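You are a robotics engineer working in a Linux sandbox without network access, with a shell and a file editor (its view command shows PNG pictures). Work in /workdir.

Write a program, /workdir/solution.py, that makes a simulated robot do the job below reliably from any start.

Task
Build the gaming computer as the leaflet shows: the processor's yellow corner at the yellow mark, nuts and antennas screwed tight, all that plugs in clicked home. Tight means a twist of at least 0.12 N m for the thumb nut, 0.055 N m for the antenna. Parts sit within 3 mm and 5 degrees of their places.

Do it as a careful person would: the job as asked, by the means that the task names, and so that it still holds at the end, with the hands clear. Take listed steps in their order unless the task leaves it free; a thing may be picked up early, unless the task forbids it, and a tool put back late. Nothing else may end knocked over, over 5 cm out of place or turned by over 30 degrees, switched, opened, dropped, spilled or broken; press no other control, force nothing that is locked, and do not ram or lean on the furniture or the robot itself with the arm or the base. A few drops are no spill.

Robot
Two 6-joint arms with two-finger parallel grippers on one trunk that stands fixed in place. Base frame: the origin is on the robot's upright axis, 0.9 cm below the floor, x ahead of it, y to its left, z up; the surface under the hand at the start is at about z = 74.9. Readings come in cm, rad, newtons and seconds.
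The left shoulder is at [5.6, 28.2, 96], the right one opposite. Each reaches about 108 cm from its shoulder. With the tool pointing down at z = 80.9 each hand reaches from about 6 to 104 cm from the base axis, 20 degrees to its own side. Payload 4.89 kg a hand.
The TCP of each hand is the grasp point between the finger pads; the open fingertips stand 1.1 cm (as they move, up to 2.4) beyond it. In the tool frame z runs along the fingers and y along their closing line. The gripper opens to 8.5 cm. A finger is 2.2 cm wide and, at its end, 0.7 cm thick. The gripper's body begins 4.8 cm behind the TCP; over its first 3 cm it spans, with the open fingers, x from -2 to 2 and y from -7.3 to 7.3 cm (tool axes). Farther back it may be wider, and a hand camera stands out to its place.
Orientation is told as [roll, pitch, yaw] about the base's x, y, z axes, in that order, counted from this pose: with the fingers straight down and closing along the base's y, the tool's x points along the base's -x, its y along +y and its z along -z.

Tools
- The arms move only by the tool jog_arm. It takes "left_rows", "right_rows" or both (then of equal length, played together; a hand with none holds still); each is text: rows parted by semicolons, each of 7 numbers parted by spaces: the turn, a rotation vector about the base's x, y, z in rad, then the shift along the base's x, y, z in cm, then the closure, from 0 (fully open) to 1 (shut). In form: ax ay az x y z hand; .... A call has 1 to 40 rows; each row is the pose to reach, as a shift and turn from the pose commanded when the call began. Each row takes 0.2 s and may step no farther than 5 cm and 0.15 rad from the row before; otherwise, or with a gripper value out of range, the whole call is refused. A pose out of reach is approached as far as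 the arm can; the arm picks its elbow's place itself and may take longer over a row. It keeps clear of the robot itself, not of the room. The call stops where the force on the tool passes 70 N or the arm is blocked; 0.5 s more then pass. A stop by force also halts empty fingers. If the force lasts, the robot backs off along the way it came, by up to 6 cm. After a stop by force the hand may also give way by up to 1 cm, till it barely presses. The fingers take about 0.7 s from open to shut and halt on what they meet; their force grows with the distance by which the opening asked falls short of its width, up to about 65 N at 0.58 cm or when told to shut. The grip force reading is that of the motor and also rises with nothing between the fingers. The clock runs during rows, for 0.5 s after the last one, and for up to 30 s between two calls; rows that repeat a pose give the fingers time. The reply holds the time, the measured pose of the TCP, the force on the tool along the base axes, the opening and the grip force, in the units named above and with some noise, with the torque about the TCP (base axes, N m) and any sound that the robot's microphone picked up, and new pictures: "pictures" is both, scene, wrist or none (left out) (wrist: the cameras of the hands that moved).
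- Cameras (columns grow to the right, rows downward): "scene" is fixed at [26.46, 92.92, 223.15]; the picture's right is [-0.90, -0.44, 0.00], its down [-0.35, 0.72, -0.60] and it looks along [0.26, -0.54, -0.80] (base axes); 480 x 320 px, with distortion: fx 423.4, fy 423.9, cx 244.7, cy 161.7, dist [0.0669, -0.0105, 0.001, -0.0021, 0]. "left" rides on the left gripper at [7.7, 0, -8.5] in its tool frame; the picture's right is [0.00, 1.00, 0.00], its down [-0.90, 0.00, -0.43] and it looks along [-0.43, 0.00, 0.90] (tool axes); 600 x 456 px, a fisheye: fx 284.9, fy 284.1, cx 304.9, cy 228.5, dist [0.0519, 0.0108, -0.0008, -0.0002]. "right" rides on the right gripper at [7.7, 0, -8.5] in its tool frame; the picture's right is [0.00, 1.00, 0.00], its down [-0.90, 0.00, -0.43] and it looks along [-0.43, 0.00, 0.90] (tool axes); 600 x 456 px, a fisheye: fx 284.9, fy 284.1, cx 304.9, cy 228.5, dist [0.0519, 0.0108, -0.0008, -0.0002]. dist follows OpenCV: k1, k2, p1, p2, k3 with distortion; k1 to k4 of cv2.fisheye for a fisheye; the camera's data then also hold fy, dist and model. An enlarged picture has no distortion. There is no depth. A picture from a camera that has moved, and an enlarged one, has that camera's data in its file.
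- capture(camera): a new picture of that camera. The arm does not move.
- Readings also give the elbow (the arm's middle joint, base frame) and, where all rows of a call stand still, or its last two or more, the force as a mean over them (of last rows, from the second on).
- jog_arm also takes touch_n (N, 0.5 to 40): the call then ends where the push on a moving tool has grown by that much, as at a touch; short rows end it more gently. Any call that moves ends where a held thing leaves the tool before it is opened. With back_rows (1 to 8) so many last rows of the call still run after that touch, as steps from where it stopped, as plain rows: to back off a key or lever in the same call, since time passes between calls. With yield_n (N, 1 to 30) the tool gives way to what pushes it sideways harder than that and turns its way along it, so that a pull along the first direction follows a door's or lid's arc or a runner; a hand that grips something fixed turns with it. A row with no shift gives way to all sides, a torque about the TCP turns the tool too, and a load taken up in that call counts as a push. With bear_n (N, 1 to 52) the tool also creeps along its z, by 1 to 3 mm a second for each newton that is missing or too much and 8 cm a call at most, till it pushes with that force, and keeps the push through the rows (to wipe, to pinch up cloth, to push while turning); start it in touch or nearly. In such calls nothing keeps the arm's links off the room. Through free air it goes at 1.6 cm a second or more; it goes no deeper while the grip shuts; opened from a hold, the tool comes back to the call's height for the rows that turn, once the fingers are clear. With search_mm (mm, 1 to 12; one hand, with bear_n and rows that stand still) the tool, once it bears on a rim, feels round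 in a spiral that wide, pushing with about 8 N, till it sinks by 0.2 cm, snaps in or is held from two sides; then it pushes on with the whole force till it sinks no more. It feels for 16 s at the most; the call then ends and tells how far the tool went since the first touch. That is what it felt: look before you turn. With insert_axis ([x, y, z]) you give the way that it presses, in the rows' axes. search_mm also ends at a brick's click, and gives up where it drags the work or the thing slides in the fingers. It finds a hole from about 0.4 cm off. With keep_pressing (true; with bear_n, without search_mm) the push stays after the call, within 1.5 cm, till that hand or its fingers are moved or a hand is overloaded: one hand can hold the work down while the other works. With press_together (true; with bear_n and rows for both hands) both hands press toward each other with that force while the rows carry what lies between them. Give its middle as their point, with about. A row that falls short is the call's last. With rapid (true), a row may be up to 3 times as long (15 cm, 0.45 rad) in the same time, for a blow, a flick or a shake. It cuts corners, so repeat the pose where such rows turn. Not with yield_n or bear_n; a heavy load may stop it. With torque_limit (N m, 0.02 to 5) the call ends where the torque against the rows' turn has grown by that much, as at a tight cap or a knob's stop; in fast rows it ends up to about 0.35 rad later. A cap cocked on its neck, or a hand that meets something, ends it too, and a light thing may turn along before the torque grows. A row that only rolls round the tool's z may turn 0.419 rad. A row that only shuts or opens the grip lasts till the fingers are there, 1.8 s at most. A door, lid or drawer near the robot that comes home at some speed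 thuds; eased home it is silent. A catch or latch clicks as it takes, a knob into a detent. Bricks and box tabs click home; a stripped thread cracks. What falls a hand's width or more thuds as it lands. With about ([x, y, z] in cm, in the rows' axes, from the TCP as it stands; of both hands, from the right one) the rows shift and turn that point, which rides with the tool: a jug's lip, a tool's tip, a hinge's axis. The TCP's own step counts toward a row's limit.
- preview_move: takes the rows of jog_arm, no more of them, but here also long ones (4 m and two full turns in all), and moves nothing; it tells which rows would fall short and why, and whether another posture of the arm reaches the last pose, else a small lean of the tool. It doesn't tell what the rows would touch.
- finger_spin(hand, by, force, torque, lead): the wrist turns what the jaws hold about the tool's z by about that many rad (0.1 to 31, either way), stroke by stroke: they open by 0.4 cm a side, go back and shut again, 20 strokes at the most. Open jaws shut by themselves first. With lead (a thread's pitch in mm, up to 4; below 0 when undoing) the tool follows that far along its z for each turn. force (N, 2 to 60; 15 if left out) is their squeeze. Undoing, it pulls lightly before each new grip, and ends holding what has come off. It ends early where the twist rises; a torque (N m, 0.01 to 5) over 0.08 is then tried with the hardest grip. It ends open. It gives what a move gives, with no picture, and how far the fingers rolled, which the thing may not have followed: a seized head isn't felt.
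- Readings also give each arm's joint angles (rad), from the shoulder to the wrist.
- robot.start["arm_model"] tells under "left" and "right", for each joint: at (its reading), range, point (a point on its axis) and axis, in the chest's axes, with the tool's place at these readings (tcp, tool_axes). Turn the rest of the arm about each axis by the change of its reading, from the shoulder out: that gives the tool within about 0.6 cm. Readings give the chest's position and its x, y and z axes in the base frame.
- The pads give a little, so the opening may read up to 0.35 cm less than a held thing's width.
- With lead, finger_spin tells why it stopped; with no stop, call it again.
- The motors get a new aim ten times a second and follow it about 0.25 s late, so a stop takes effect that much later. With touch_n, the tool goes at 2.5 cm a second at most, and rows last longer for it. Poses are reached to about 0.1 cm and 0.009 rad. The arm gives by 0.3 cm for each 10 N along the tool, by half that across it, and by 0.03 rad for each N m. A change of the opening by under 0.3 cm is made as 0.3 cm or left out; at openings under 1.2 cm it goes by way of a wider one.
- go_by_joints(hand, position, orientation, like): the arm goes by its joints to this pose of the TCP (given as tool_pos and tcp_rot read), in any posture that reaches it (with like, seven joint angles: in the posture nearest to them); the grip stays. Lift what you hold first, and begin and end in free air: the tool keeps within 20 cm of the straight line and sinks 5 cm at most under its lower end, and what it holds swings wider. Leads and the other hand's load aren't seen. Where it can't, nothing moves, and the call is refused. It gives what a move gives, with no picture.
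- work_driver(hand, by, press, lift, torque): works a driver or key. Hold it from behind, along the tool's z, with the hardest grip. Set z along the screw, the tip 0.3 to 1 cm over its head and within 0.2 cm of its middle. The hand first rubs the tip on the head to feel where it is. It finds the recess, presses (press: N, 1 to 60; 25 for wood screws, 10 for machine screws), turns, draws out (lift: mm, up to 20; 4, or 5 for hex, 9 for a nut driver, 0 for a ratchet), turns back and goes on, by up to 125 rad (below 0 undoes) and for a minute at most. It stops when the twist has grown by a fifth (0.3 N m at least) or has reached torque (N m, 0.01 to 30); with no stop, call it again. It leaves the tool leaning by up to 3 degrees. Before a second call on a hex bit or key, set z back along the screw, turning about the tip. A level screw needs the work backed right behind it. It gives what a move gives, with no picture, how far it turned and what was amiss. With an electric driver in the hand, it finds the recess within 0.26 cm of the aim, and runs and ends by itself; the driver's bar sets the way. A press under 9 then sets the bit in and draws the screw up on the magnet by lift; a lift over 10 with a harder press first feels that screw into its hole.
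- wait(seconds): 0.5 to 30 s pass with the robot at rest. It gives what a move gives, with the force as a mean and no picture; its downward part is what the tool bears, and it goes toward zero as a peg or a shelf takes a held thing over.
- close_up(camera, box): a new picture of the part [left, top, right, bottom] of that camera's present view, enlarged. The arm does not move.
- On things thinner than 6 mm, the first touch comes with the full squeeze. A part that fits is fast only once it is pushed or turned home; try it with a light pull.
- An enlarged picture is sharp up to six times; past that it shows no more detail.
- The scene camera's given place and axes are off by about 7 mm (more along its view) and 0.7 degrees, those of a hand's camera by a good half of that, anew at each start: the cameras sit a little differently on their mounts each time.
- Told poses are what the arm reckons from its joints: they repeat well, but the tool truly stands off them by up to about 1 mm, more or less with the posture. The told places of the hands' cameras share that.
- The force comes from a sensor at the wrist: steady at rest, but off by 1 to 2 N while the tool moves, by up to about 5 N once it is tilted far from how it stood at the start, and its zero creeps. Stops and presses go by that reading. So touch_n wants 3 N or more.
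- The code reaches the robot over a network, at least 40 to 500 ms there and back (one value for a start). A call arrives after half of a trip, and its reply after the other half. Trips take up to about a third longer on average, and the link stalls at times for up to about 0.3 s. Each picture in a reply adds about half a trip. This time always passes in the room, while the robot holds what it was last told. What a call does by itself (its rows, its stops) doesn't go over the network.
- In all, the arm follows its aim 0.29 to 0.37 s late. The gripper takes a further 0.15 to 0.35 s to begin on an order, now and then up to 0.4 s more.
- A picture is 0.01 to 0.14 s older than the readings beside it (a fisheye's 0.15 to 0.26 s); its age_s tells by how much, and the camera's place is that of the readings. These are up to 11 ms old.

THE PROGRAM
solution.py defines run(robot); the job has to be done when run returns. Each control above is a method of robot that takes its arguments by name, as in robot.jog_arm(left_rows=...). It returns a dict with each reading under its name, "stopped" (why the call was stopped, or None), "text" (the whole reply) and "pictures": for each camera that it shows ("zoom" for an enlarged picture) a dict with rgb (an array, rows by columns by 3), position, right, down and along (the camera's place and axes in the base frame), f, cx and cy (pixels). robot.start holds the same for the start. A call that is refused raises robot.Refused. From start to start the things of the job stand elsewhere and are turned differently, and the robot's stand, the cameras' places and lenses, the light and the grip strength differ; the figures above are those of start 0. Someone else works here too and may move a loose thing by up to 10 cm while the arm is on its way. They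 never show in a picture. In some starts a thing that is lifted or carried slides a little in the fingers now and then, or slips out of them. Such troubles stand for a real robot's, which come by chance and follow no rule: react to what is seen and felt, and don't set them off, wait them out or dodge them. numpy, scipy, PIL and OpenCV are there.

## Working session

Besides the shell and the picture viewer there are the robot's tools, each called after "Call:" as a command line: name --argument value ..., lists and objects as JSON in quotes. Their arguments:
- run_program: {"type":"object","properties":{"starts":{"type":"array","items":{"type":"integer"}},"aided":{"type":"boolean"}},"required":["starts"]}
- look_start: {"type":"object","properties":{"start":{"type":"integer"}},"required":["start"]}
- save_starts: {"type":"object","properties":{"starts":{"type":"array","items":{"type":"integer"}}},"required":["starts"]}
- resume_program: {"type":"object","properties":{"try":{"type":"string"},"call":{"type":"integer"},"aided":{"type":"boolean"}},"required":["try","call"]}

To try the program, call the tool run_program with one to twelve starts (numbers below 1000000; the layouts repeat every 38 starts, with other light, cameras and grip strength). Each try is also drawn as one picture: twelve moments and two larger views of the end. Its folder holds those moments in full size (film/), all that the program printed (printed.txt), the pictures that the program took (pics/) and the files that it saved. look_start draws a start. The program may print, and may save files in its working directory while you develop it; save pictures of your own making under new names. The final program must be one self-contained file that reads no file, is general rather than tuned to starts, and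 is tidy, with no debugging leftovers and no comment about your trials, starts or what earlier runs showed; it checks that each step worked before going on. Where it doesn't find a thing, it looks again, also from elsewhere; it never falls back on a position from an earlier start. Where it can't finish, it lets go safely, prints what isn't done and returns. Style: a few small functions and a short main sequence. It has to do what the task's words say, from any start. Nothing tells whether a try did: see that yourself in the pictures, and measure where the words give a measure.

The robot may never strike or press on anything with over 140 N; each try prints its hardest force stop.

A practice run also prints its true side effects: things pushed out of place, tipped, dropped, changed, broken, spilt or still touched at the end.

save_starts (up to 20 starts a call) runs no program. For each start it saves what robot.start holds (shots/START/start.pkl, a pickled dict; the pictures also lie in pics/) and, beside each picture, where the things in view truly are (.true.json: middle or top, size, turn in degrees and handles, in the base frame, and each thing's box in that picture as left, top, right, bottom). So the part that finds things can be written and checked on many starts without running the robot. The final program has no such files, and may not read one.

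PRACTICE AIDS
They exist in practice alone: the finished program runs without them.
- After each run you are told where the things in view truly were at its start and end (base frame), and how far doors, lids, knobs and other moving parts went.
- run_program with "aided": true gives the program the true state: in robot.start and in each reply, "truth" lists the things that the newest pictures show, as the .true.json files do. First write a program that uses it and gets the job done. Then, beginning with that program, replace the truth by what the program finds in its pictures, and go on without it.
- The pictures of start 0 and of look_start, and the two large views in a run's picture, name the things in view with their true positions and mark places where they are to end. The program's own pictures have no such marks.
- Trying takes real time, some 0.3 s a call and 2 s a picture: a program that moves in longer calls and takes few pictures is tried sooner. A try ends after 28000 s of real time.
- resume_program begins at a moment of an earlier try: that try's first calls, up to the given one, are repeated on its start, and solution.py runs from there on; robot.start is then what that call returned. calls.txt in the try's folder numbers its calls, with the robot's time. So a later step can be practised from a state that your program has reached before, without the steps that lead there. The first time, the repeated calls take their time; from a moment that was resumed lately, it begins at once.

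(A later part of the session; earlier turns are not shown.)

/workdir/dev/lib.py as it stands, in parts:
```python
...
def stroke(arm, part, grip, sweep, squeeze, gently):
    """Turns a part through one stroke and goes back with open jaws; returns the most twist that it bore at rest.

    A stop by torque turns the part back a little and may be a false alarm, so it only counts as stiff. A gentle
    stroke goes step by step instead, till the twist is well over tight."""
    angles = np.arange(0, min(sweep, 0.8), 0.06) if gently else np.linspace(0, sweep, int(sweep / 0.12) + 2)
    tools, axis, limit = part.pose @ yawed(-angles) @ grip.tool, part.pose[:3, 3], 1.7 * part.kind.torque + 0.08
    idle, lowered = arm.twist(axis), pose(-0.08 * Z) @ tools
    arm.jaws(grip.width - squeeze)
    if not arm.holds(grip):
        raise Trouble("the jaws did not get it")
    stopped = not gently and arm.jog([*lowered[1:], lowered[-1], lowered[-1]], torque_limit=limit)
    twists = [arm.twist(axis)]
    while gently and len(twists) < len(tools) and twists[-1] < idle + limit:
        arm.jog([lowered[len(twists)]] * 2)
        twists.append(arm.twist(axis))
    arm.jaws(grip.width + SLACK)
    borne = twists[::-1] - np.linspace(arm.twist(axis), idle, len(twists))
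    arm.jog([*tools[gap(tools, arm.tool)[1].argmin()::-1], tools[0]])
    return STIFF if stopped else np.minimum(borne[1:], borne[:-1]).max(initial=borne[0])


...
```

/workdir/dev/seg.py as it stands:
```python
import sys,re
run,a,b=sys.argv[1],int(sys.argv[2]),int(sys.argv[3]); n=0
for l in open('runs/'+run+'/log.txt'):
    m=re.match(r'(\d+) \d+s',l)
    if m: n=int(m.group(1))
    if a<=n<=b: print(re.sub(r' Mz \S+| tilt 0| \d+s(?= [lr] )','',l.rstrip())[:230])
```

```bash
cd /workdir; cat src/h_track.py
```

```text
# ------------------------------------------------------------------------------------------------ keeping track

def judged(bench, views, thing, guess, sigma, axes=None):
    """A score for how well the pictures show a thing near a guess, and its pose there."""
    place, share = placed(views, thing.shape, guess, sigma, bench.obstacles(thing)[1:], axes)
    return share + likeness(views, thing.shape, place[None], 0.05, 900)[0] / 4, place


def watch(bench, views, thing, sigma, least=0.55):
    """Moves a thing's model onto its pictures, if they show it near where it was."""
    score, place = judged(bench, views, thing, thing.pose, sigma)
    if score < (0.55 if thing is bench.frame else 1.2):
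        wide = judged(bench, views, thing, thing.pose, np.multiply(sigma, 4))
        score, place = wide if wide[0] > score + 0.12 else (score, place)
    thing.lost = score < least
    if thing.lost:
        raise Trouble(f"the {thing.name} is not where it was")
    bench.move(thing, place)


def watch_frame(bench, arm, doubt, *close):
    """Sees where the frame is now, in a picture of all of it and in any closer ones. The more parts it bears,
    the less of it shows."""
    views = [*close, bench.look(arm, corners(bench.frame.solids))]
    least = 0.15 if close else 0.34 - 0.007 * sum(part.fast for part in bench.parts)
    watch(bench, views, bench.frame, [doubt, doubt, 0.02, 0, 0, doubt / 15], least)


def mottle(bench, view, part, place):
    """How much the colour varies along a telltale of a part at this pose; NaN if the picture shows none."""
    blockers = np.concatenate([view.blockers, bench.obstacles(part), carry(place, part.shape.cores)])
    for points in (apply(place, telltale * part.scale) for telltale in part.kind.telltales):
        pixels = view.pixels(apply(inv(view.pose), points))
        if view.shows(pixels).all() and not hidden(points, view.pose[:3, 3], blockers).any():
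            columns, rows = np.rint(pixels).astype(int).T
            return norm(view.image[rows, columns].std(0))
    return np.nan


def right_way(bench, views, part, place):
    """This pose of a part, or the one half a turn from it if its telltale is seen there."""
    seen = np.array([[mottle(bench, view, part, T) for T in (place, place @ part.flip)] for view in views])
    here, there = seen[np.isfinite(seen).all(1)].sum(0)
    return place @ part.flip if there > 3 * here + 0.4 else place


def check_way(bench, views, part):
    place = right_way(bench, views, part, part.pose)
    if place is not part.pose and (part.strayed or part.tries or part.kind is PROCESSOR):
        part.pose = place
        raise Trouble("it lies the other way round")


def in_grip(bench, arm, view, guess, doubt):
    """The score and pose of the held part near a guess; it can shift and turn along the pads."""
    return judged(bench, [view], arm.load, guess, doubt * np.array([1, 0.1, 1, 0.05, 0.25, 0.05]), arm.pads)


def side_view(bench, arm):
    """A picture of the held part from the other hand, as squarely on the pads as can be; else from its own."""
    part, other, radius = arm.load, bench.other(arm), 0.55 * norm(arm.load.size) + 2
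    tools = np.concatenate([bench.viewpoints(other, part.centre, distance, 1.3) for distance in (26, 36, 52)])
    points, body = apply(part.pose, part.shape.skin[::3, 0]), arm.body
    merits = [abs(unit(eye - part.centre) @ arm.tool[:3, 1]) - hidden(points, eye, body).mean()
              - norm(eye - part.centre) / 100 for eye in (tools @ other.mount)[:, :3, 3]]
    other.opening = WIDEST
    for tool in tools[np.argsort(merits)[::-1][:4]]:
        try:
            bench.travel(other, tool)
            return bench.look(other, [part.centre], radius)
        except Trouble:
            continue
        finally:
            bench.park(other)
    return bench.look(arm, [part.centre], radius)


def seen_from_aside(bench, arm):
    """The pose of the held part as a side view shows it."""
    part, view, sigma = arm.load, side_view(bench, arm), [0.12, 0.03, 0.12, 0.005, 0.02, 0.005]
    slid = RANDOM.uniform(-1, 1, (20000, 6)) * [4, 0, 3, 0, 1.6, 0] * RANDOM.uniform(0.2, 1, (20000, 1))
    guesses = arm.pads @ about(0 * X, slid) @ inv(arm.pads) @ part.pose
    guess = search([view], part.shape, guesses, [0.4, 0.05, 0.4, 0, 0.08, 0, 0], axes=arm.pads)[0][0]
    here, there = (judged(bench, [view], part, T, sigma, arm.pads) for T in (part.pose, guess))
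    score, place = there if there[0] > here[0] + 0.1 else here
    if score < 0.45:
        raise Trouble("it is not to be made out in the fingers")
    place = pose(arm.tool[:3, 1] * (arm.tool[:3, 1] @ (part.centre - apply(place, part.middle)))) @ place
    moved = np.any(np.greater(gap(place, part.pose), (0.25, 0.015)))
    return right_way(bench, [view], part, place if moved else part.pose)


def watch_load(bench, arm):
    """Sees how the part lies between the pads; returns how well the hand's own camera shows it."""
    part = arm.load
    view = bench.look(arm, corners(part.solids), 2.5)
    score, place = in_grip(bench, arm, view, part.pose, 0.1)
    end_on = part.size[2] > 4 and abs(unit(part.centre - view.pose[:3, 3]) @ part.pose[:3, 2]) > 0.985
    edge_on = arm.grip.width < 0.1 * part.size.max()
    if score < 0.75 or end_on or edge_on or part.tries:
        guess = seen_from_aside(bench, arm)
        score, place = in_grip(bench, arm, view, guess, 0.05)
        place = place if score > 0.4 and np.all(np.less(gap(place, guess), (0.3, 0.03))) else guess
    bench.move(part, place)
    if np.any(np.greater(gap(arm.grip.tool, inv(arm.hold)), (0.4, 0.1))):
        arm.grip = replace(arm.grip, tool=inv(arm.hold))
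        raise Trouble("it has slid in the fingers", cost=2)
    return score


def views_of(bench, point, radius, distances):
    """Pictures of all within a radius of a point, from these distances and from different sides."""
    arm, views = bench.nearest(point), []
    bench.park(bench.other(arm))
    for tool in spread_out(bench, arm, point, distances):
        bench.travel(arm, tool)
        if not arm.load and arm.opening < WIDEST:
            arm.jaws(WIDEST)
        views.append(bench.look(arm, [point], radius))
    return views


def refind(bench, holder):
    """Finds the frame or a tray anew, with all that is in it."""
    views, span, foot = views_of(bench, holder.centre, 24, (42,)), np.arange(-12, 13, 2), holder.pose[:3, 3]
    shape = joined(holder.shape, *(part.shape.moved(inv(holder.pose) @ part.pose) for part in bench.parts
                                   if part.holder is holder and not part.lost))
    guesses = pose(foot) @ upright(span, span, 0, np.arange(-5, 6) * 0.15) @ pose(-foot) @ holder.pose
    places, scores = search(views, shape, guesses, [1, 1, 0, 0, 0, 0.06, 0])
    if scores[0] < 0.9:
        raise Trouble(f"the {holder.name} is not to be seen")
    bench.move(holder, placed(views, shape, places[0], [0.2, 0.2, 0, 0, 0, 0.01])[0])
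    holder.lost = holder.jostled = False


def resting(part):
    """The part on each of the sides that it can rest on, with its middle over the origin."""
    turns = pose(turn=np.pi / 2 * np.array([0 * X, X, 2 * X, -X, Y, -Y])) @ pose(-part.middle)
    heights = abs(turns[:, 2, :3]) @ part.size
    steady = (heights < 2.4 * heights.min()) & (np.arange(6) < (3 if part.kind.torque else 6)) | (np.arange(6) == 0)
    return (pose(np.outer(heights / 2, Z)) @ turns)[steady]


def dropped(bench, part, places):
    """These poses of a part, each let down onto the known surfaces and leaned till it lies low."""
    low, cell, span = places[:, :3, 3].mean(0) - 25, 0.25, np.arange(200)
    relief = np.array([bench.ground(low + cell * (column * X + np.outer(span, Y)), part) for column in span])
    points = part.shape.edges[np.linspace(0, len(part.shape.edges) - 1, 50).astype(int), 0] - part.middle
    middles, turns = places[:, :3] @ np.r_[part.middle, 1], places @ pose(part.middle)
    turns[:, :3, 3], middles[:, 2] = 0, np.inf
    for lean in (0, 0.3, 0.3, 0.3, 0.2, 0.2, 0.2, 0.1, 0.1, 0.1):
        leaned = pose(turn=lean * RANDOM.normal(size=middles.shape) * [1, 1, 0]) @ turns
        x, y, z = np.tensordot(leaned[:, :3, :3], points, (2, 1)).swapaxes(0, 1)
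        columns, rows = ((middles[:, :2] - low[:2]).T[..., None] + [x, y]) / cell + 0.5
        heights = (relief[columns.astype(int), rows.astype(int)] - z).max(1)
        lower = heights < middles[:, 2]
        turns[lower], middles[lower, 2] = leaned[lower], heights[lower]
    return pose(middles) @ turns @ pose(-part.middle)


def credible(bench, views, part, guess):
    """The score and pose of a loose part near a guess; the score is less where other things would hide it."""
    score, place = judged(bench, views, part, guess, [0.3, 0.3, 0.3, 0.05, 0.05, 0.05], guess @ pose(part.middle))
    points, normals = carry(place, part.shape.skin).swapaxes(0, 1)
    shown = [np.average(~hidden(points, eye, bench.obstacles(part)), weights=np.maximum(dot(eye - points, normals), 0))
             for eye in (view.pose[:3, 3] for view in views)]
    return score * min(0.2 + 1.2 * np.mean(shown), 1), place


def spot(bench, views, part, middle, radius):
    """The likeliest pose of a part that rests somewhere near a point, out of the best on each patch of ground."""
    step = np.clip(np.sort(part.size)[1] / 3, 0.9, 1.8)
    span, jitter = np.arange(-radius, radius + step, step), [step / 2, step / 2, 0.3, 0.15, 0.15, 0.12, 0]
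    guesses = upright(middle[0] + span, middle[1] + span, 0, np.arange(24) * np.pi / 12)
    guesses = guesses[norm(guesses[:, :2, 3] - middle[:2]) < radius, None] @ resting(part)
    guesses = dropped(bench, part, guesses.reshape(-1, 4, 4))
    points = guesses[:, :3] @ np.r_[part.middle, 1]
    on_frame = (abs(apply(inv(bench.frame.pose), points)) < bench.frame.size / 2)[:, :2].all(1)
    patches = np.rint((points - middle) / radius * 1.5) @ [2, 6, 0] + on_frame
    finds = [credible(bench, views, part, search(views, part.shape, guesses[patches == patch], jitter)[0][0])
             for patch in set(patches)]
    return max(finds, key=lambda find: find[0])[1]


def sharpen(bench, views, part, guess):
    """The score and pose of the best fit near a rough guess, or near a turn of it that takes up the same room."""
    turns = Rotation.create_group("O").as_rotvec()
    turns = about(part.middle, np.c_[0 * turns, turns][np.argsort(norm(turns))])
    alike = (abs(np.log(abs(turns[:, :3, :3]) @ part.size / part.size)) < 0.05).all(1)
    steady, finds = ((guess @ turns)[:, 2, :3] @ resting(part)[:, 2, :3].T).max(1), []
    for turn in turns[alike & (steady > steady[0] - 0.1)]:
        rough = search(views, part.shape, (guess @ turn)[None], [0.4, 0.4, 0.3, 0.07, 0.07, 0.05, 0], 600)[0][0]
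        finds += [credible(bench, views, part, T) for T in (rough, guess @ turn)]
    scores, places = map(np.array, zip(*finds))
    return finds[(scores + likeness(views, part.shape, places, 0.05, 900) / 2).argmax()]


def views_for(bench, part, point, radius, distance):
    """Two pictures in which to look for a part, with the others of its kind left out."""
    views = views_of(bench, point, radius + norm(part.size) / 2, (distance, distance))
    twins = [other.solids for other in bench.parts if other.kind is part.kind and other is not part]
    for view in views:
        view.blockers = np.concatenate([view.blockers, *twins])
    return views


def stayed(part, place):
    return norm(apply(place, part.middle) - part.centre) < 0.5 and place[:3, 2] @ part.pose[:3, 2] > 0.998


def best_find(bench, part, middle):
    """The score and pose of what looks most like a part around a point."""
    views = views_for(bench, part, middle, 11, 36)
    score, place = credible(bench, views, part, part.pose)
    if score < 1:
        elsewhere = sharpen(bench, views, part, spot(bench, views, part, middle, 13))
        score, place = elsewhere if elsewhere[0] > score + 0.12 else (score, place)
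    if score > 0.4:
        views += views_for(bench, part, apply(place, part.middle), 1.5, 21)
        score, place = sharpen(bench, views[2:], part, place)
    place = max(place, place @ part.flip, key=lambda T: 2 * T[2, 2] + T[:3, 1] @ part.pose[:3, 1])
    place = right_way(bench, views, part, place)
    return score + 0.35 * (score > 0.55 and stayed(part, place)), place


def locate(bench, part):
    """Finds a part: first where it was, then ever farther off."""
    if part.holder:
        refind(bench, part.holder)
    table = bench.frame.pose[2, 3]
    last = np.r_[part.centre[:2], table + 2]
    others = upright(np.arange(66, 112, 15), np.arange(-64, 65, 16), table + 2, 0)[:, :3, 3]
    others = sorted(others[bench.inland(others, 20) > -4], key=lambda point: norm(point - last))
    finds = []
    for middle in [last, last, *others]:
        finds.append(best_find(bench, part, middle))
        score, place = max(finds, key=lambda find: find[0])
        if score > max(0.9 - 0.06 * len(finds), part.kind.sure):
            break
    if score < 0.56:
        raise Trouble("it is nowhere to be seen", cost=20)
    settle_on(bench, part, place)


def settle_on(bench, part, place):
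    """Notes where a part was found, and in what."""
    if stayed(part, place) and part.holder in bench.trays and part.kind is not GRAPHICS_CARD:
        alike = place @ yawed(np.arange(4) * np.pi / 2)
        part.pose = alike[gap(alike, part.pose)[1].argmin()]
    else:
        part.pose, part.strayed = place, True
        part.holder = bench.frame if part.seated else None
    part.lost = False
```

```bash
cd /workdir; grep -E '^(582|583|615|616) ' runs/035_start128/miss.txt; grep -E '^(672|673|674) ' runs/035_start170/miss.txt; grep -E '^ *(582|583|615|616)\b' runs/035_start128/calls.txt | cut -c1-500; python dev/seg.py 035_start170 668 680 | cut -c1-200; python dev/seg.py 035_start120 715 760 | cut -c1-200
```

```text
582 right 0 1 22.16 72.16 -13.42 -0.1278 -1.2028 -0.2227
583 right 0 0 -0.121 0.018 0.092 0.0003 -0.0006 -0.0011
615 right 0 1 19.36 65.22 -15.83 0.4976 -1.312 -0.9739
616 right 0 0 0.021 0.041 -0.056 -0.0011 0.003 0.0004
673 left 0 1 21.91 -59.56 -25.02 1.456 -0.1218 -1.9493
674 left 0 0 -0.02 0.041 -0.026 0.0001 -0.0026 -0.0026
582 1464.2 s jog_arm
583 1466.3 s jog_arm
615 1548.3 s jog_arm
616 1551.0 s jog_arm
668 r 14 [84.72 -1.02 90.62] F [1.2 .3 1.] w .76 63.8
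watch frame .46/.87 [.02 -.02 .03] [0. 0. .1] TRUE [-.05 .04 -.36]
in_grip .40/.62 [-.01 .02 -.04] [-.7 -.6 .1] TRUE [-.03 -.05 -.16] tilt 3
671 l 35 [68.6 -6.54 90.08] F [.1 -.5 -3.] w 8.53 .0
aside [0. 0. 0.] [0. -0. 0.] TRUE [-.04 -.03 -.2] tilt 3
TROUBLE 672 first memory stick the left arm has no free way
plan right mount .1 z [-0. .26 -.97] w .68
TROUBLE 672 first memory stick the left arm has no free way
plan right mount .1 z [-0. .26 -.97] w .68
673 l 34 [63.91 -7.56 86.98] F [.2 -2.1 -2.9] w 8.53 .0
674 l 3 [67.14 -6.94 89.03] F [-.2 -1.5 -3.1] w 8.53 .1
TROUBLE 674 first memory stick the left arm was stopped on its way: it fell short
675 r 25 [42.09 -52.02 111.97] F [.7 .8 -1.1] w .76 64.0
676 l 17 [85.31 18.56 104.47] F [-.1 3.1 -1.3] w 8.53 .0
plan right mount .1 z [-0. .26 -.97] w .68
678 l 20 [41.97 52.01 111.98] F [-.2 0. -.2] w 8.53 .0
679 r 25 [84.69 -.99 90.58] F [1.4 -.4 .4] w .76 63.5
watch frame .45/.86 [.03 -.07 .02] [0. 0. .1] TRUE [-.05 .06 -.38]
in_grip .43/.64 [-.02 .02 -.04] [-1.5 -1.3 .1] TRUE [.01 .01 -.02] tilt 3
715 l 2 [83.18 20.17 82.78] F [.9 -1. -1.3] w 5.64 .1
===== sound card 715
snap 715
plan right hand_over 14.9 z [0. 0. -1.] w 5.06
716 l 19 [42. 52.01 111.99] F [.6 -.8 -.7] w 5.64 .0
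717 r 19 [90.3 -25.05 87.5] F [.8 -.9 1.1] w 5.64 .1
watch sound card .79/1.09 .85/1.12 [.11 .02 .01] [-0. 0. .2] TRUE [-.04 -.04 -.09]
719 r 4 [90.41 -25.07 82.54] F [.9 -.3 1.2] w 5.64 .1
watch sound card .89/1.19 .90/1.20 [-.03 .02 -.01] [-0. 0. 0.] TRUE [-.01 -.06 -.08]
721 r 2 [90.43 -25.06 80.97] F [0. -.5 1.] w 5.64 .0
722 r 7 touch_n=4 [90.45 -25.06 78.57] F [.3 -.8 .9] w 5.64 .1
723 r 2 [90.45 -25.06 78.59] F [-.2 -.8 1.4] w 5.08 66.2
724 r 7 [90.45 -25.06 81.63] F [.8 -1.2 0.] w 5.08 65.7
725 r 27 [63.94 17.02 98.23] F [-2.2 -2.2 -2.2] w 5.08 65.7
in_grip .66/1.02 [.01 .05 .01] [-.1 -.2 .4] TRUE [-.08 .11 -.01] tilt 94
727 l 22 [71.05 24.67 104.01] F [2.4 -2.3 -.6] w 1.63 .0
watch sound card .47/.47 .45/.45 [0. 0. 0.] [-0. 0. -0.] TRUE [-.08 .01 -.01] tilt 94
TROUBLE 728 sound card the sound card is not where it was
plan right hand_over 13.8 z [0. 0. -1.] w 5.06
729 l 22 [42.03 52.04 111.92] F [.9 -1. -.5] w 1.63 .1
730 r 4 [69.43 10.69 99.09] F [-2. -2.1 -2.6] w 5.08 65.6
in_grip .57/.92 [.02 -.01 .01] [-0. -.2 -.1] TRUE [-.07 .13 -0.] tilt 93
732 l 24 [76.37 19.55 103.65] F [2.3 -2.2 -.4] w 1.63 .1
watch sound card .51/.51 .60/.60 [0. 0. 0.] [-0. 0. 0.] TRUE [-.07 .13 -0.] tilt 93
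TROUBLE 733 sound card the sound card is not where it was
plan right hand_over 13.8 z [0. 0. -1.] w 5.06
734 l 24 [41.96 52. 111.95] F [.7 -.5 -1.1] w 1.63 .1
735 r 19 [82.82 -4.32 98.49] F [-.7 .5 -1.8] w 5.08 65.6
in_grip .61/.92 [.02 .07 -.02] [-.1 -.1 0.] TRUE [-.12 -.03 -.04] tilt 64
TROUBLE 736 sound card the left arm has no free way
737 r 18 [41.96 -52. 112.02] F [.8 -.1 .6] w 5.08 66.2
738 l 24 [78.31 .81 103.78] F [-.6 0. -1.1] w 1.63 .0
739 l 2 [78.33 .87 103.72] F [-.7 -.1 -1.1] w 8.52 .2
plan right hand_over 13.8 z [0. 0. -1.] w 5.06
741 l 24 [42.05 51.98 111.91] F [.8 -.7 -1.1] w 1.72 .0
742 r 18 [75.09 .73 98.64] F [0. -.9 -1.8] w 5.08 66.2
in_grip .61/.91 [.01 0. 0.] [-.3 -0. .1] TRUE [-.05 -.06 -.04] tilt 63
TROUBLE 743 sound card the left arm has no free way
plan right hand_over 13.8 z [0. 0. -1.] w 5.06
744 r 10 [80.57 5.22 98.35] F [-.7 -.8 -2.2] w 5.08 66.2
in_grip .65/1.00 [-.01 -.04 .02] [.2 -.2 -.2] TRUE [-.12 .02 .02] tilt 81
746 l 18 [83.38 16.85 100.52] F [1.2 -1.8 .2] w 1.72 .1
watch sound card .42/.48 .56/.63 [-0. .34 .52] [-1.5 .1 -.5] TRUE [-.12 -.32 -.5] tilt 81
748 l 2 [83.3 16.31 100.5] F [1.6 -1.7 .8] w 1.72 .0
749 l 17 touch_n=4 [81.99 10.79 98.56] F [1.9 -1.7 .3] w 1.72 .1
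750 l 2 [81.99 10.8 98.55] F [.5 -1.2 .2] w 1.04 67.4
751 r 2 [80.6 5.22 98.38] F [-.5 -.9 -2.5] w 5.85 .0
752 r 8 [78.74 -1.45 99.58] F [-1.4 -.9 -2.4] w 5.85 .1
plan left hand_over 17.6 z [.5 0. .87] w .97
753 r 21 [41.98 -52.02 111.95] F [1.1 -.7 .7] w 1.72 .1
754 l 32 [83.02 13.22 91.53] F [0. -.5 -.2] w 1.04 67.1
in_grip .41/.72 [.04 -.03 -.07] [-.2 .1 -0.] TRUE [-.06 -.5 -.25] tilt 133
756 r 24 [83.49 .43 102.19] F [.7 -.4 -1.1] w 8.52 .0
758 r 24 [42.02 -52.04 111.96] F [.6 -.5 .5] w 8.52 .2
aside .26/.40 .70/1.07 [.02 -.58 -.27] [-1. .5 -1.] TRUE [-.04 .06 -.04] tilt 133
in_grip .35/.77 [-.02 .01 .01] [.1 -0. .2] TRUE [-.02 .04 -.05] tilt 133
TROUBLE 758 sound card it has slid in the fingers
759 l 21 [74.51 40.88 93.63] F [.7 -1. -.9] w 1.04 66.9
760 l 35 touch_n=4 [74.5 40.9 80.54] F [.5 -1.2 .7] w 1.04 66.9 row 24 (left hand): touch
```

```bash
cd /workdir; python dev/seg.py 035_start157 885 1078 | cut -c1-150 | awk '{print}' | sed -e 's/torque_limit=/TL/' | head -230
```

```text
885 l 3 [95.47 -5.71 86.76] F [.2 -.4 .1] w 1.25 80.2
886 l 2 [95.52 -5.83 86.28] F [.4 -.8 .1] w 1.25 81.0
887 l 6 bear_n=5.1 [95.46 -5.79 85.18] F [.8 -.7 1.4] w 1.25 80.7
height [.04 .29 0.]
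888 l 6 bear_n=9 [95.46 -5.79 85.18] F [-.6 -.2 8.1] w 1.25 80.7
height [.04 .29 0.]
889 l 6 bear_n=1.5 [95.47 -5.8 85.18] F [-.1 .1 0.] w 1.25 80.1
height [.06 .29 0.]
890 l 2 [95.46 -5.8 85.14] F [.1 -.6 .1] w 1.91 .0
891 l 5 [95.5 -5.81 88.2] F [.7 -.6 0.] w 1.91 .0
892 l 2 [95.47 -5.8 89.69] F [.5 -.4 .2] w 1.91 .1
watch frame .29/.33 .31/.35 [-.02 -.01 .01] [0. 0. -0.] TRUE [-.07 .11 -.42]
watch first antenna .37/.97 .36/.96 [.05 -.02 .21] [-.4 -.4 -0.] TRUE [-.05 .06 .06]
offset [.09 .21 .01] False
snap 894
895 l 27 [42.01 51.95 111.95] F [1. -.6 .1] w 1.91 .1
896 r 22 [95.84 -7. 92.18] F [1.6 -2.3 -2.] w 1.91 .1
watch frame .28/.47 .28/.50 [.01 .03 -.04] [0. 0. -.1] TRUE [-.08 .08 -.38]
898 r 3 [95.79 -7.04 88.09] F [2.7 -2.6 -2.] w 1.91 .1
899 r 9 touch_n=4 [95.82 -7.03 85.17] F [2. -2.1 -2.] w 1.91 .0
900 r 2 [95.79 -7.02 85.18] F [.7 -1.4 -1.4] w 1.25 21.3
901 r 18 TL.1735 [95.33 -5.78 85.19] F [4.3 -.5 3.7] w 1.25 21.7
miss [-.08 .02 .15]
902 r 2 [95.34 -5.84 85.1] F [3.4 -1.3 1.3] w 1.91 .1
903 r 18 [95.8 -7.06 85.18] F [1.9 -1.8 -3.1] w 1.91 .0
stroke .058 sq .33 -
904 r 2 [95.77 -7.06 85.16] F [1.8 -1.9 -2.6] w 1.25 34.5
905 r 2 [95.7 -7.04 85.14] F [2.4 -3.2 .4] w 1.25 34.5
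miss [-.08 -.04 .1]
906 r 2 [95.67 -7.02 85.14] F [-.7 -4.4 -.3] w 1.25 34.9
907 r 2 [95.64 -6.99 85.14] F [-.1 -3.9 1.4] w 1.25 34.8
908 r 2 [95.6 -6.97 85.14] F [-1.4 -4. .6] w 1.25 35.1
909 r 2 [95.52 -6.93 85.14] F [.4 -2.6 .3] w 1.25 34.3
miss [-.09 -.02 .1]
910 r 2 [95.48 -6.9 85.14] F [-.7 -2.9 .8] w 1.25 34.5
miss [-.09 -.02 .1]
911 r 2 [95.47 -6.9 85.14] F [2.6 -2.4 -1.7] w 1.99 .1
miss [-.1 -.02 .1]
912 r 8 [95.86 -7.01 85.18] F [2.3 -1.6 -2.7] w 1.99 .0
stroke .081 sq .39 g
913 r 2 [95.82 -6.98 85.17] F [1.7 -1.4 -2.6] w 1.25 35.8
914 r 2 [95.75 -6.95 85.17] F [2.4 -2.4 .3] w 1.25 35.9
miss [-.03 .05 .13]
915 r 2 [95.7 -6.93 85.16] F [2.6 -1.9 .4] w 1.25 35.7
miss [-.04 .05 .12]
916 r 2 [95.68 -6.92 85.16] F [2.5 -1. 2.] w 1.25 36.1
917 r 2 [95.64 -6.9 85.16] F [1.4 -.2 1.3] w 1.25 36.6
918 r 2 [95.58 -6.87 85.15] F [1.8 -1.5 1.3] w 1.25 36.4
919 r 2 [95.54 -6.83 85.15] F [1.6 -1.4 2.3] w 1.25 36.0
920 r 2 [95.51 -6.81 85.17] F [2.9 -1.2 2.5] w 1.25 36.2
miss [-.03 .03 .13]
921 r 2 [95.48 -6.78 85.17] F [2.8 -.2 2.4] w 1.25 35.8
miss [-.02 .03 .13]
922 r 2 [95.44 -6.73 85.13] F [3. -1.8 1.6] w 1.25 36.1
923 r 2 [95.41 -6.69 85.13] F [2.2 -2.4 2.] w 1.25 36.0
924 r 2 [95.45 -6.77 85.05] F [2.4 -2.2 -1.1] w 1.99 .0
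925 r 12 [95.81 -7.08 85.17] F [1.5 -1.5 -2.7] w 1.99 .1
stroke .099 sq .45 g
926 r 2 [95.79 -7.06 85.17] F [1.8 -1.6 -2.6] w 1.25 36.1
927 r 2 [95.73 -7.05 85.16] F [1.8 -1.7 .4] w 1.25 36.2
miss [-.05 -.05 .12]
928 r 2 [95.68 -7.03 85.16] F [2.6 -2.4 -.2] w 1.25 36.0
miss [-.06 -.05 .12]
929 r 2 [95.66 -7.01 85.16] F [-.5 -1.8 2.2] w 1.25 36.5
miss [-.03 -.05 .12]
930 r 2 [95.65 -7.01 85.16] F [2.5 -2.7 -1.9] w 1.99 .0
miss [-.04 -.05 .12]
931 r 5 [95.82 -7.04 85.11] F [2.1 -1.3 -2.] w 1.99 .1
stroke .023 sq .51 g
932 r 2 [95.78 -7.01 85.11] F [1.6 -1. -2.4] w 1.25 35.0
933 r 18 TL.1735 [95.38 -6.73 85.1] F [1.4 -2.9 -.9] w 1.25 35.0 row 6 (right hand): the torque grew by the amount asked
934 r 2 [95.38 -6.73 85.1] F [2.5 -2.1 -1.1] w 1.99 .0
935 r 7 [95.82 -7. 85.17] F [2.4 -2. -2.7] w 1.99 .1
stroke .050 sq .51 !
936 r 2 [95.8 -6.99 85.16] F [1.9 -2.1 -2.9] w 1.25 40.0
937 r 2 [95.74 -6.99 85.18] F [2.3 -2.2 .2] w 1.25 39.9
miss [-.04 .01 .14]
938 r 2 [95.69 -6.98 85.18] F [2.7 -2.1 0.] w 1.25 40.4
miss [-.05 -0. .14]
939 r 2 [95.62 -6.95 85.15] F [2.1 -1.4 1.9] w 1.25 39.5
miss [-.07 .01 .11]
940 r 2 [95.59 -6.92 85.15] F [-1.1 -.5 1.5] w 1.25 40.1
941 r 2 [95.58 -6.91 85.16] F [2.4 -1.4 1.3] w 1.25 39.5
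942 r 2 [95.54 -6.88 85.16] F [3. -1.4 1.5] w 1.25 40.0
943 r 2 [95.5 -6.87 85.14] F [.5 -1.4 3.1] w 1.25 40.3
944 r 2 [95.46 -6.83 85.14] F [-1. -1.9 2.1] w 1.25 39.7
945 r 2 [95.43 -6.79 85.16] F [.3 -.2 2.] w 1.25 40.2
miss [-.04 -.02 .12]
946 r 2 [95.4 -6.75 85.16] F [.1 -1.4 2.2] w 1.25 40.7
947 r 2 [95.37 -6.7 85.16] F [.1 .1 2.9] w 1.25 40.1
948 r 2 [95.34 -6.66 85.16] F [.4 -.7 3.] w 1.25 40.8
miss [-.05 -.01 .12]
949 r 2 [95.34 -6.6 85.16] F [.7 -1.7 2.9] w 1.25 40.2
950 r 2 [95.33 -6.6 85.15] F [3.1 -2.3 -.6] w 1.99 .0
951 r 15 [95.86 -7.07 85.14] F [2.3 -2.3 -2.] w 1.99 .2
stroke .059 sq .57 g
952 r 2 [95.79 -7.02 85.14] F [1.5 -2.1 -2.3] w 1.25 47.2
953 r 2 [95.74 -7.01 85.14] F [2.2 -2. .2] w 1.25 47.7
954 r 2 [95.69 -7. 85.16] F [2.3 -2.2 .1] w 1.25 47.5
miss [-.05 -.02 .12]
955 r 2 [95.65 -6.98 85.16] F [3. -.6 1.6] w 1.25 47.9
miss [-.04 -.02 .12]
956 r 2 [95.61 -6.92 85.15] F [-.7 -.6 1.] w 1.25 47.4
957 r 2 [95.56 -6.89 85.15] F [2.3 -1.4 2.] w 1.25 47.5
958 r 2 [95.53 -6.9 85.16] F [2.9 -1.3 2.] w 1.25 47.7
miss [-.04 -.02 .12]
959 r 2 [95.49 -6.87 85.15] F [2.8 -1. 2.6] w 1.25 47.7
960 r 2 [95.46 -6.8 85.13] F [.4 -.9 1.6] w 1.25 47.2
961 r 2 [95.43 -6.77 85.13] F [0. -.3 1.9] w 1.25 47.3
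962 r 2 [95.41 -6.75 85.13] F [-.2 -2.6 2.2] w 1.25 47.6
963 r 2 [95.5 -6.77 85.04] F [2.4 -3.4 -.6] w 1.95 .2
964 r 12 [95.83 -7.03 85.13] F [2.9 -2.6 -2.4] w 1.95 .1
stroke .044 sq .63 g
965 r 2 [95.79 -7. 85.13] F [2.2 -1.6 -2.4] w 1.25 48.2
966 r 18 TL.1735 [95.39 -5.8 85.13] F [1.8 -.9 1.] w 1.25 47.7
967 r 2 [95.39 -5.8 85.13] F [2. -1.5 1.] w 1.99 .1
968 r 18 [95.84 -7.04 85.15] F [2.1 -2.4 -2.2] w 1.99 .1
stroke .007 sq .63 -
969 r 2 [95.8 -7.01 85.15] F [1.7 -2.1 -2.1] w 1.25 48.2
970 r 18 TL.1735 [95.39 -5.81 85.13] F [3.5 -.4 4.] w 1.25 47.2
971 r 2 [95.39 -5.79 85.02] F [3.3 -1.7 1.8] w 1.95 .1
972 r 18 [95.82 -7.06 85.14] F [1.9 -2.1 -1.8] w 1.95 .1
stroke .071 sq .63 -
973 r 2 [95.8 -7.03 85.15] F [1.5 -2. -1.8] w 1.25 47.7
974 r 2 [95.74 -7.02 85.16] F [1.8 -2.5 -.5] w 1.25 47.8
miss [-.04 -.02 .12]
975 r 2 [95.69 -7. 85.15] F [1.7 -1.6 .7] w 1.25 47.8
976 r 2 [95.63 -6.97 85.13] F [1.8 -1.3 1.8] w 1.25 48.4
977 r 2 [95.59 -6.95 85.13] F [-1.1 .1 1.5] w 1.25 47.7
978 r 2 [95.57 -6.93 85.14] F [-.5 .2 1.2] w 1.25 47.3
979 r 2 [95.53 -6.9 85.14] F [-.7 -1.4 1.3] w 1.25 48.0
980 r 2 [95.48 -6.85 85.14] F [-.3 -.9 2.4] w 1.25 48.0
981 r 2 [95.45 -6.82 85.14] F [-1. .6 1.8] w 1.25 47.8
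982 r 2 [95.41 -6.78 85.16] F [.2 -.2 2.2] w 1.25 48.1
miss [-.06 -.01 .12]
983 r 2 [95.38 -6.74 85.15] F [.4 -1.5 2.] w 1.25 47.8
984 r 2 [95.38 -6.69 85.14] F [-.1 .2 2.4] w 1.25 47.5
985 r 2 [95.35 -6.65 85.14] F [.1 -.3 2.6] w 1.25 47.6
986 r 2 [95.32 -6.61 85.15] F [.5 -1.3 2.4] w 1.25 48.4
987 r 2 [95.31 -6.61 85.15] F [3.3 -1.9 -.3] w 1.95 .1
988 r 15 [95.81 -7.03 85.12] F [2. -1.9 -2.6] w 1.95 .2
stroke .082 sq .69 g
989 r 2 [95.77 -7. 85.13] F [1.8 -1.9 -2.3] w 1.25 54.8
990 r 2 [95.75 -6.98 85.12] F [2.5 -1.9 .1] w 1.25 55.0
991 r 2 [95.71 -6.96 85.12] F [1.9 -2. 1.2] w 1.25 54.8
992 r 2 [95.66 -6.96 85.11] F [1.7 -1.2 .9] w 1.25 55.1
993 r 2 [95.63 -6.94 85.11] F [-1.3 0. 2.1] w 1.25 54.7
994 r 2 [95.59 -6.9 85.11] F [-1. 0. 1.6] w 1.25 54.6
995 r 2 [95.54 -6.87 85.11] F [2.1 -1.5 1.4] w 1.25 54.1
996 r 2 [95.5 -6.85 85.13] F [.4 -.5 2.7] w 1.25 54.4
997 r 2 [95.47 -6.81 85.13] F [-1.3 .1 2.] w 1.25 55.1
998 r 2 [95.41 -6.78 85.11] F [-.1 -.7 1.4] w 1.25 54.7
999 r 2 [95.38 -6.74 85.11] F [-.4 -1.8 2.] w 1.25 55.1
1000 r 2 [95.38 -6.7 85.1] F [-.4 -.5 2.] w 1.25 54.8
1001 r 2 [95.35 -6.65 85.1] F [.8 -1.2 .4] w 1.25 56.0
1002 r 2 [95.45 -6.7 85.1] F [2.8 -2.2 0.] w 1.95 .0
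1003 r 14 [95.84 -7.01 85.11] F [1.9 -1.9 -2.9] w 1.95 .2
stroke .075 sq .75 g
1004 r 2 [95.81 -6.99 85.1] F [1.7 -2.1 -2.5] w 1.25 68.1
1005 r 2 [95.75 -6.98 85.1] F [2. -1.7 -.1] w 1.25 68.7
1006 r 2 [95.71 -6.97 85.1] F [2.1 -1.8 .3] w 1.25 68.3
1007 r 2 [95.66 -6.94 85.1] F [2.1 -2.5 1.9] w 1.25 68.5
1008 r 2 [95.63 -6.92 85.1] F [-1.1 -.2 1.3] w 1.25 68.0
1009 r 2 [95.59 -6.91 85.11] F [2.1 -1.1 1.] w 1.25 67.8
1010 r 2 [95.55 -6.87 85.11] F [2. -2.1 -.6] w 1.25 68.1
1011 r 2 [95.51 -6.84 85.1] F [2.9 -1.6 -.3] w 1.25 68.3
1012 r 2 [95.47 -6.81 85.1] F [1.6 -.7 -1.1] w 1.25 68.3
1013 r 2 [95.45 -6.77 85.07] F [2.3 -1.9 -.6] w 1.25 68.3
1014 r 2 [95.42 -6.73 85.07] F [2.4 -2.6 -.7] w 1.25 68.4
1015 r 2 [95.39 -6.7 85.11] F [1.3 -.9 -.7] w 1.25 68.6
1016 r 2 [95.37 -6.67 85.11] F [2.1 -1.2 -.6] w 1.25 67.7
1017 r 2 [95.34 -6.6 85.12] F [1.8 -1.6 -.7] w 1.25 68.3
1018 r 2 [95.41 -6.63 85.04] F [2.7 -2.3 .2] w 1.95 .1
1019 r 15 [95.8 -7.05 85.11] F [1.3 -1.7 -2.1] w 1.95 .1
stroke .085 sq .81 g
1020 r 2 [95.78 -7.03 85.12] F [.9 -1.9 -1.9] w 1.25 58.9
1021 r 2 [95.73 -7.02 85.12] F [1.3 -1.9 1.] w 1.25 58.6
1022 r 2 [95.69 -7. 85.12] F [1.7 -1.4 .6] w 1.25 58.4
1023 r 2 [95.66 -6.97 85.12] F [.4 -3.3 2.4] w 1.25 58.7
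1024 r 2 [95.62 -6.95 85.12] F [-1.3 -.9 .1] w 1.25 58.6
1025 r 2 [95.57 -6.93 85.12] F [1.2 -1.3 -.9] w 1.25 58.9
1026 r 2 [95.53 -6.9 85.12] F [-2. -1.9 -.9] w 1.25 58.6
1027 r 2 [95.49 -6.86 85.1] F [-1.8 -1.2 -.8] w 1.25 58.5
1028 r 2 [95.46 -6.83 85.1] F [-1.3 -.5 -.2] w 1.25 58.7
1029 r 2 [95.42 -6.79 85.12] F [-.4 -1.2 -.9] w 1.25 58.6
1030 r 2 [95.51 -6.83 85.08] F [2.7 -2.3 -.9] w 1.99 .0
1031 r 11 [95.8 -7.03 85.17] F [1.4 -2.2 -2.8] w 1.99 .1
stroke .090 sq .87 g
1032 r 2 [95.78 -7.03 85.17] F [.1 -2.2 -2.8] w 1.25 56.7
1033 r 2 [95.74 -7.03 85.16] F [1.4 -2.4 .2] w 1.25 56.1
miss [-.04 -.03 .12]
1034 r 2 [95.69 -7.01 85.16] F [1.8 -1.1 .2] w 1.25 56.1
miss [-.05 -.03 .12]
1035 r 2 [95.66 -6.97 85.18] F [2.2 -2.1 1.3] w 1.25 55.4
miss [-.03 -.01 .14]
1036 r 2 [95.75 -7.02 85.06] F [1.9 -1.8 -1.9] w 1.95 .1
1037 r 5 [95.88 -7.05 85.14] F [1.8 -2. -2.2] w 1.95 .1
stroke .134 sq .93 g
1038 r 2 [95.83 -7.02 85.16] F [0. -1.3 -1.9] w 1.25 59.0
1039 r 2 [95.76 -7.01 85.15] F [2.4 -1.5 .9] w 1.25 59.4
1040 r 2 [95.73 -6.99 85.14] F [-.5 -1.1 -.2] w 1.25 59.0
1041 r 2 [95.68 -6.94 85.16] F [-.6 -1. 1.4] w 1.25 58.8
1042 r 2 [95.64 -6.92 85.16] F [-.8 -1. .7] w 1.25 59.4
1043 r 2 [95.63 -6.92 85.16] F [2.8 -3.2 -2.] w 1.95 .0
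1044 r 6 [95.85 -7.08 85.1] F [1.2 -1.6 -2.8] w 1.95 .1
stroke .006 sq .99 g
1045 r 2 [95.8 -7.02 85.14] F [-1. -.7 -2.8] w 1.25 71.4
1046 r 18 TL.1735 [95.33 -6.7 85.09] F [2.7 -2. -.7] w 1.25 71.5 row 7 (right hand): the torque grew by the amount asked
1047 r 2 [95.34 -6.7 85.09] F [3.1 -2.5 -.9] w 1.95 .0
1048 r 8 [95.84 -7.03 85.08] F [2.3 -1.5 -2.1] w 1.95 .0
stroke .050 sq .99 !
1049 r 2 [95.82 -7.01 85.1] F [.6 -1.3 -2.2] w 1.25 75.4
1050 r 2 [95.77 -6.99 85.11] F [2.2 -2.4 -2.4] w 1.25 75.0
1051 r 2 [95.72 -6.97 85.11] F [.8 -1.2 -2.2] w 1.25 74.8
1052 r 2 [95.68 -6.96 85.1] F [-.9 -.8 -1.5] w 1.25 74.5
1053 r 2 [95.63 -6.94 85.09] F [1.5 -1.2 -2.] w 1.25 74.5
1054 r 2 [95.61 -6.9 85.08] F [2.1 -1. -1.9] w 1.25 74.8
1055 r 2 [95.57 -6.87 85.08] F [2.4 -1.2 -1.4] w 1.25 74.5
1056 r 2 [95.53 -6.84 85.09] F [1.4 -1.2 -.2] w 1.25 74.2
1057 r 2 [95.51 -6.8 85.09] F [-1.2 -.8 -1.3] w 1.25 74.4
1058 r 2 [95.46 -6.76 85.1] F [-.3 -1.9 -1.] w 1.25 74.3
1059 r 2 [95.43 -6.73 85.1] F [2. -1.7 -1.] w 1.25 74.5
1060 r 2 [95.41 -6.68 85.1] F [-.9 -.4 -1.] w 1.25 74.6
1061 r 2 [95.39 -6.64 85.1] F [.9 -.8 .2] w 1.25 74.6
1062 r 2 [95.35 -6.6 85.11] F [2.6 -2.3 .5] w 1.25 74.8
1063 r 2 [95.43 -6.65 85.1] F [3.1 -2.5 -.1] w 1.95 .0
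1064 r 15 [95.83 -6.98 85.14] F [2.3 -2. -3.1] w 1.95 .2
stroke .044 sq 1.05 g
1065 r 2 [95.81 -6.97 85.14] F [1.3 -2. -3.3] w 1.25 62.5
1066 r 2 [95.75 -6.96 85.15] F [2. -1.8 .5] w 1.25 61.6
```

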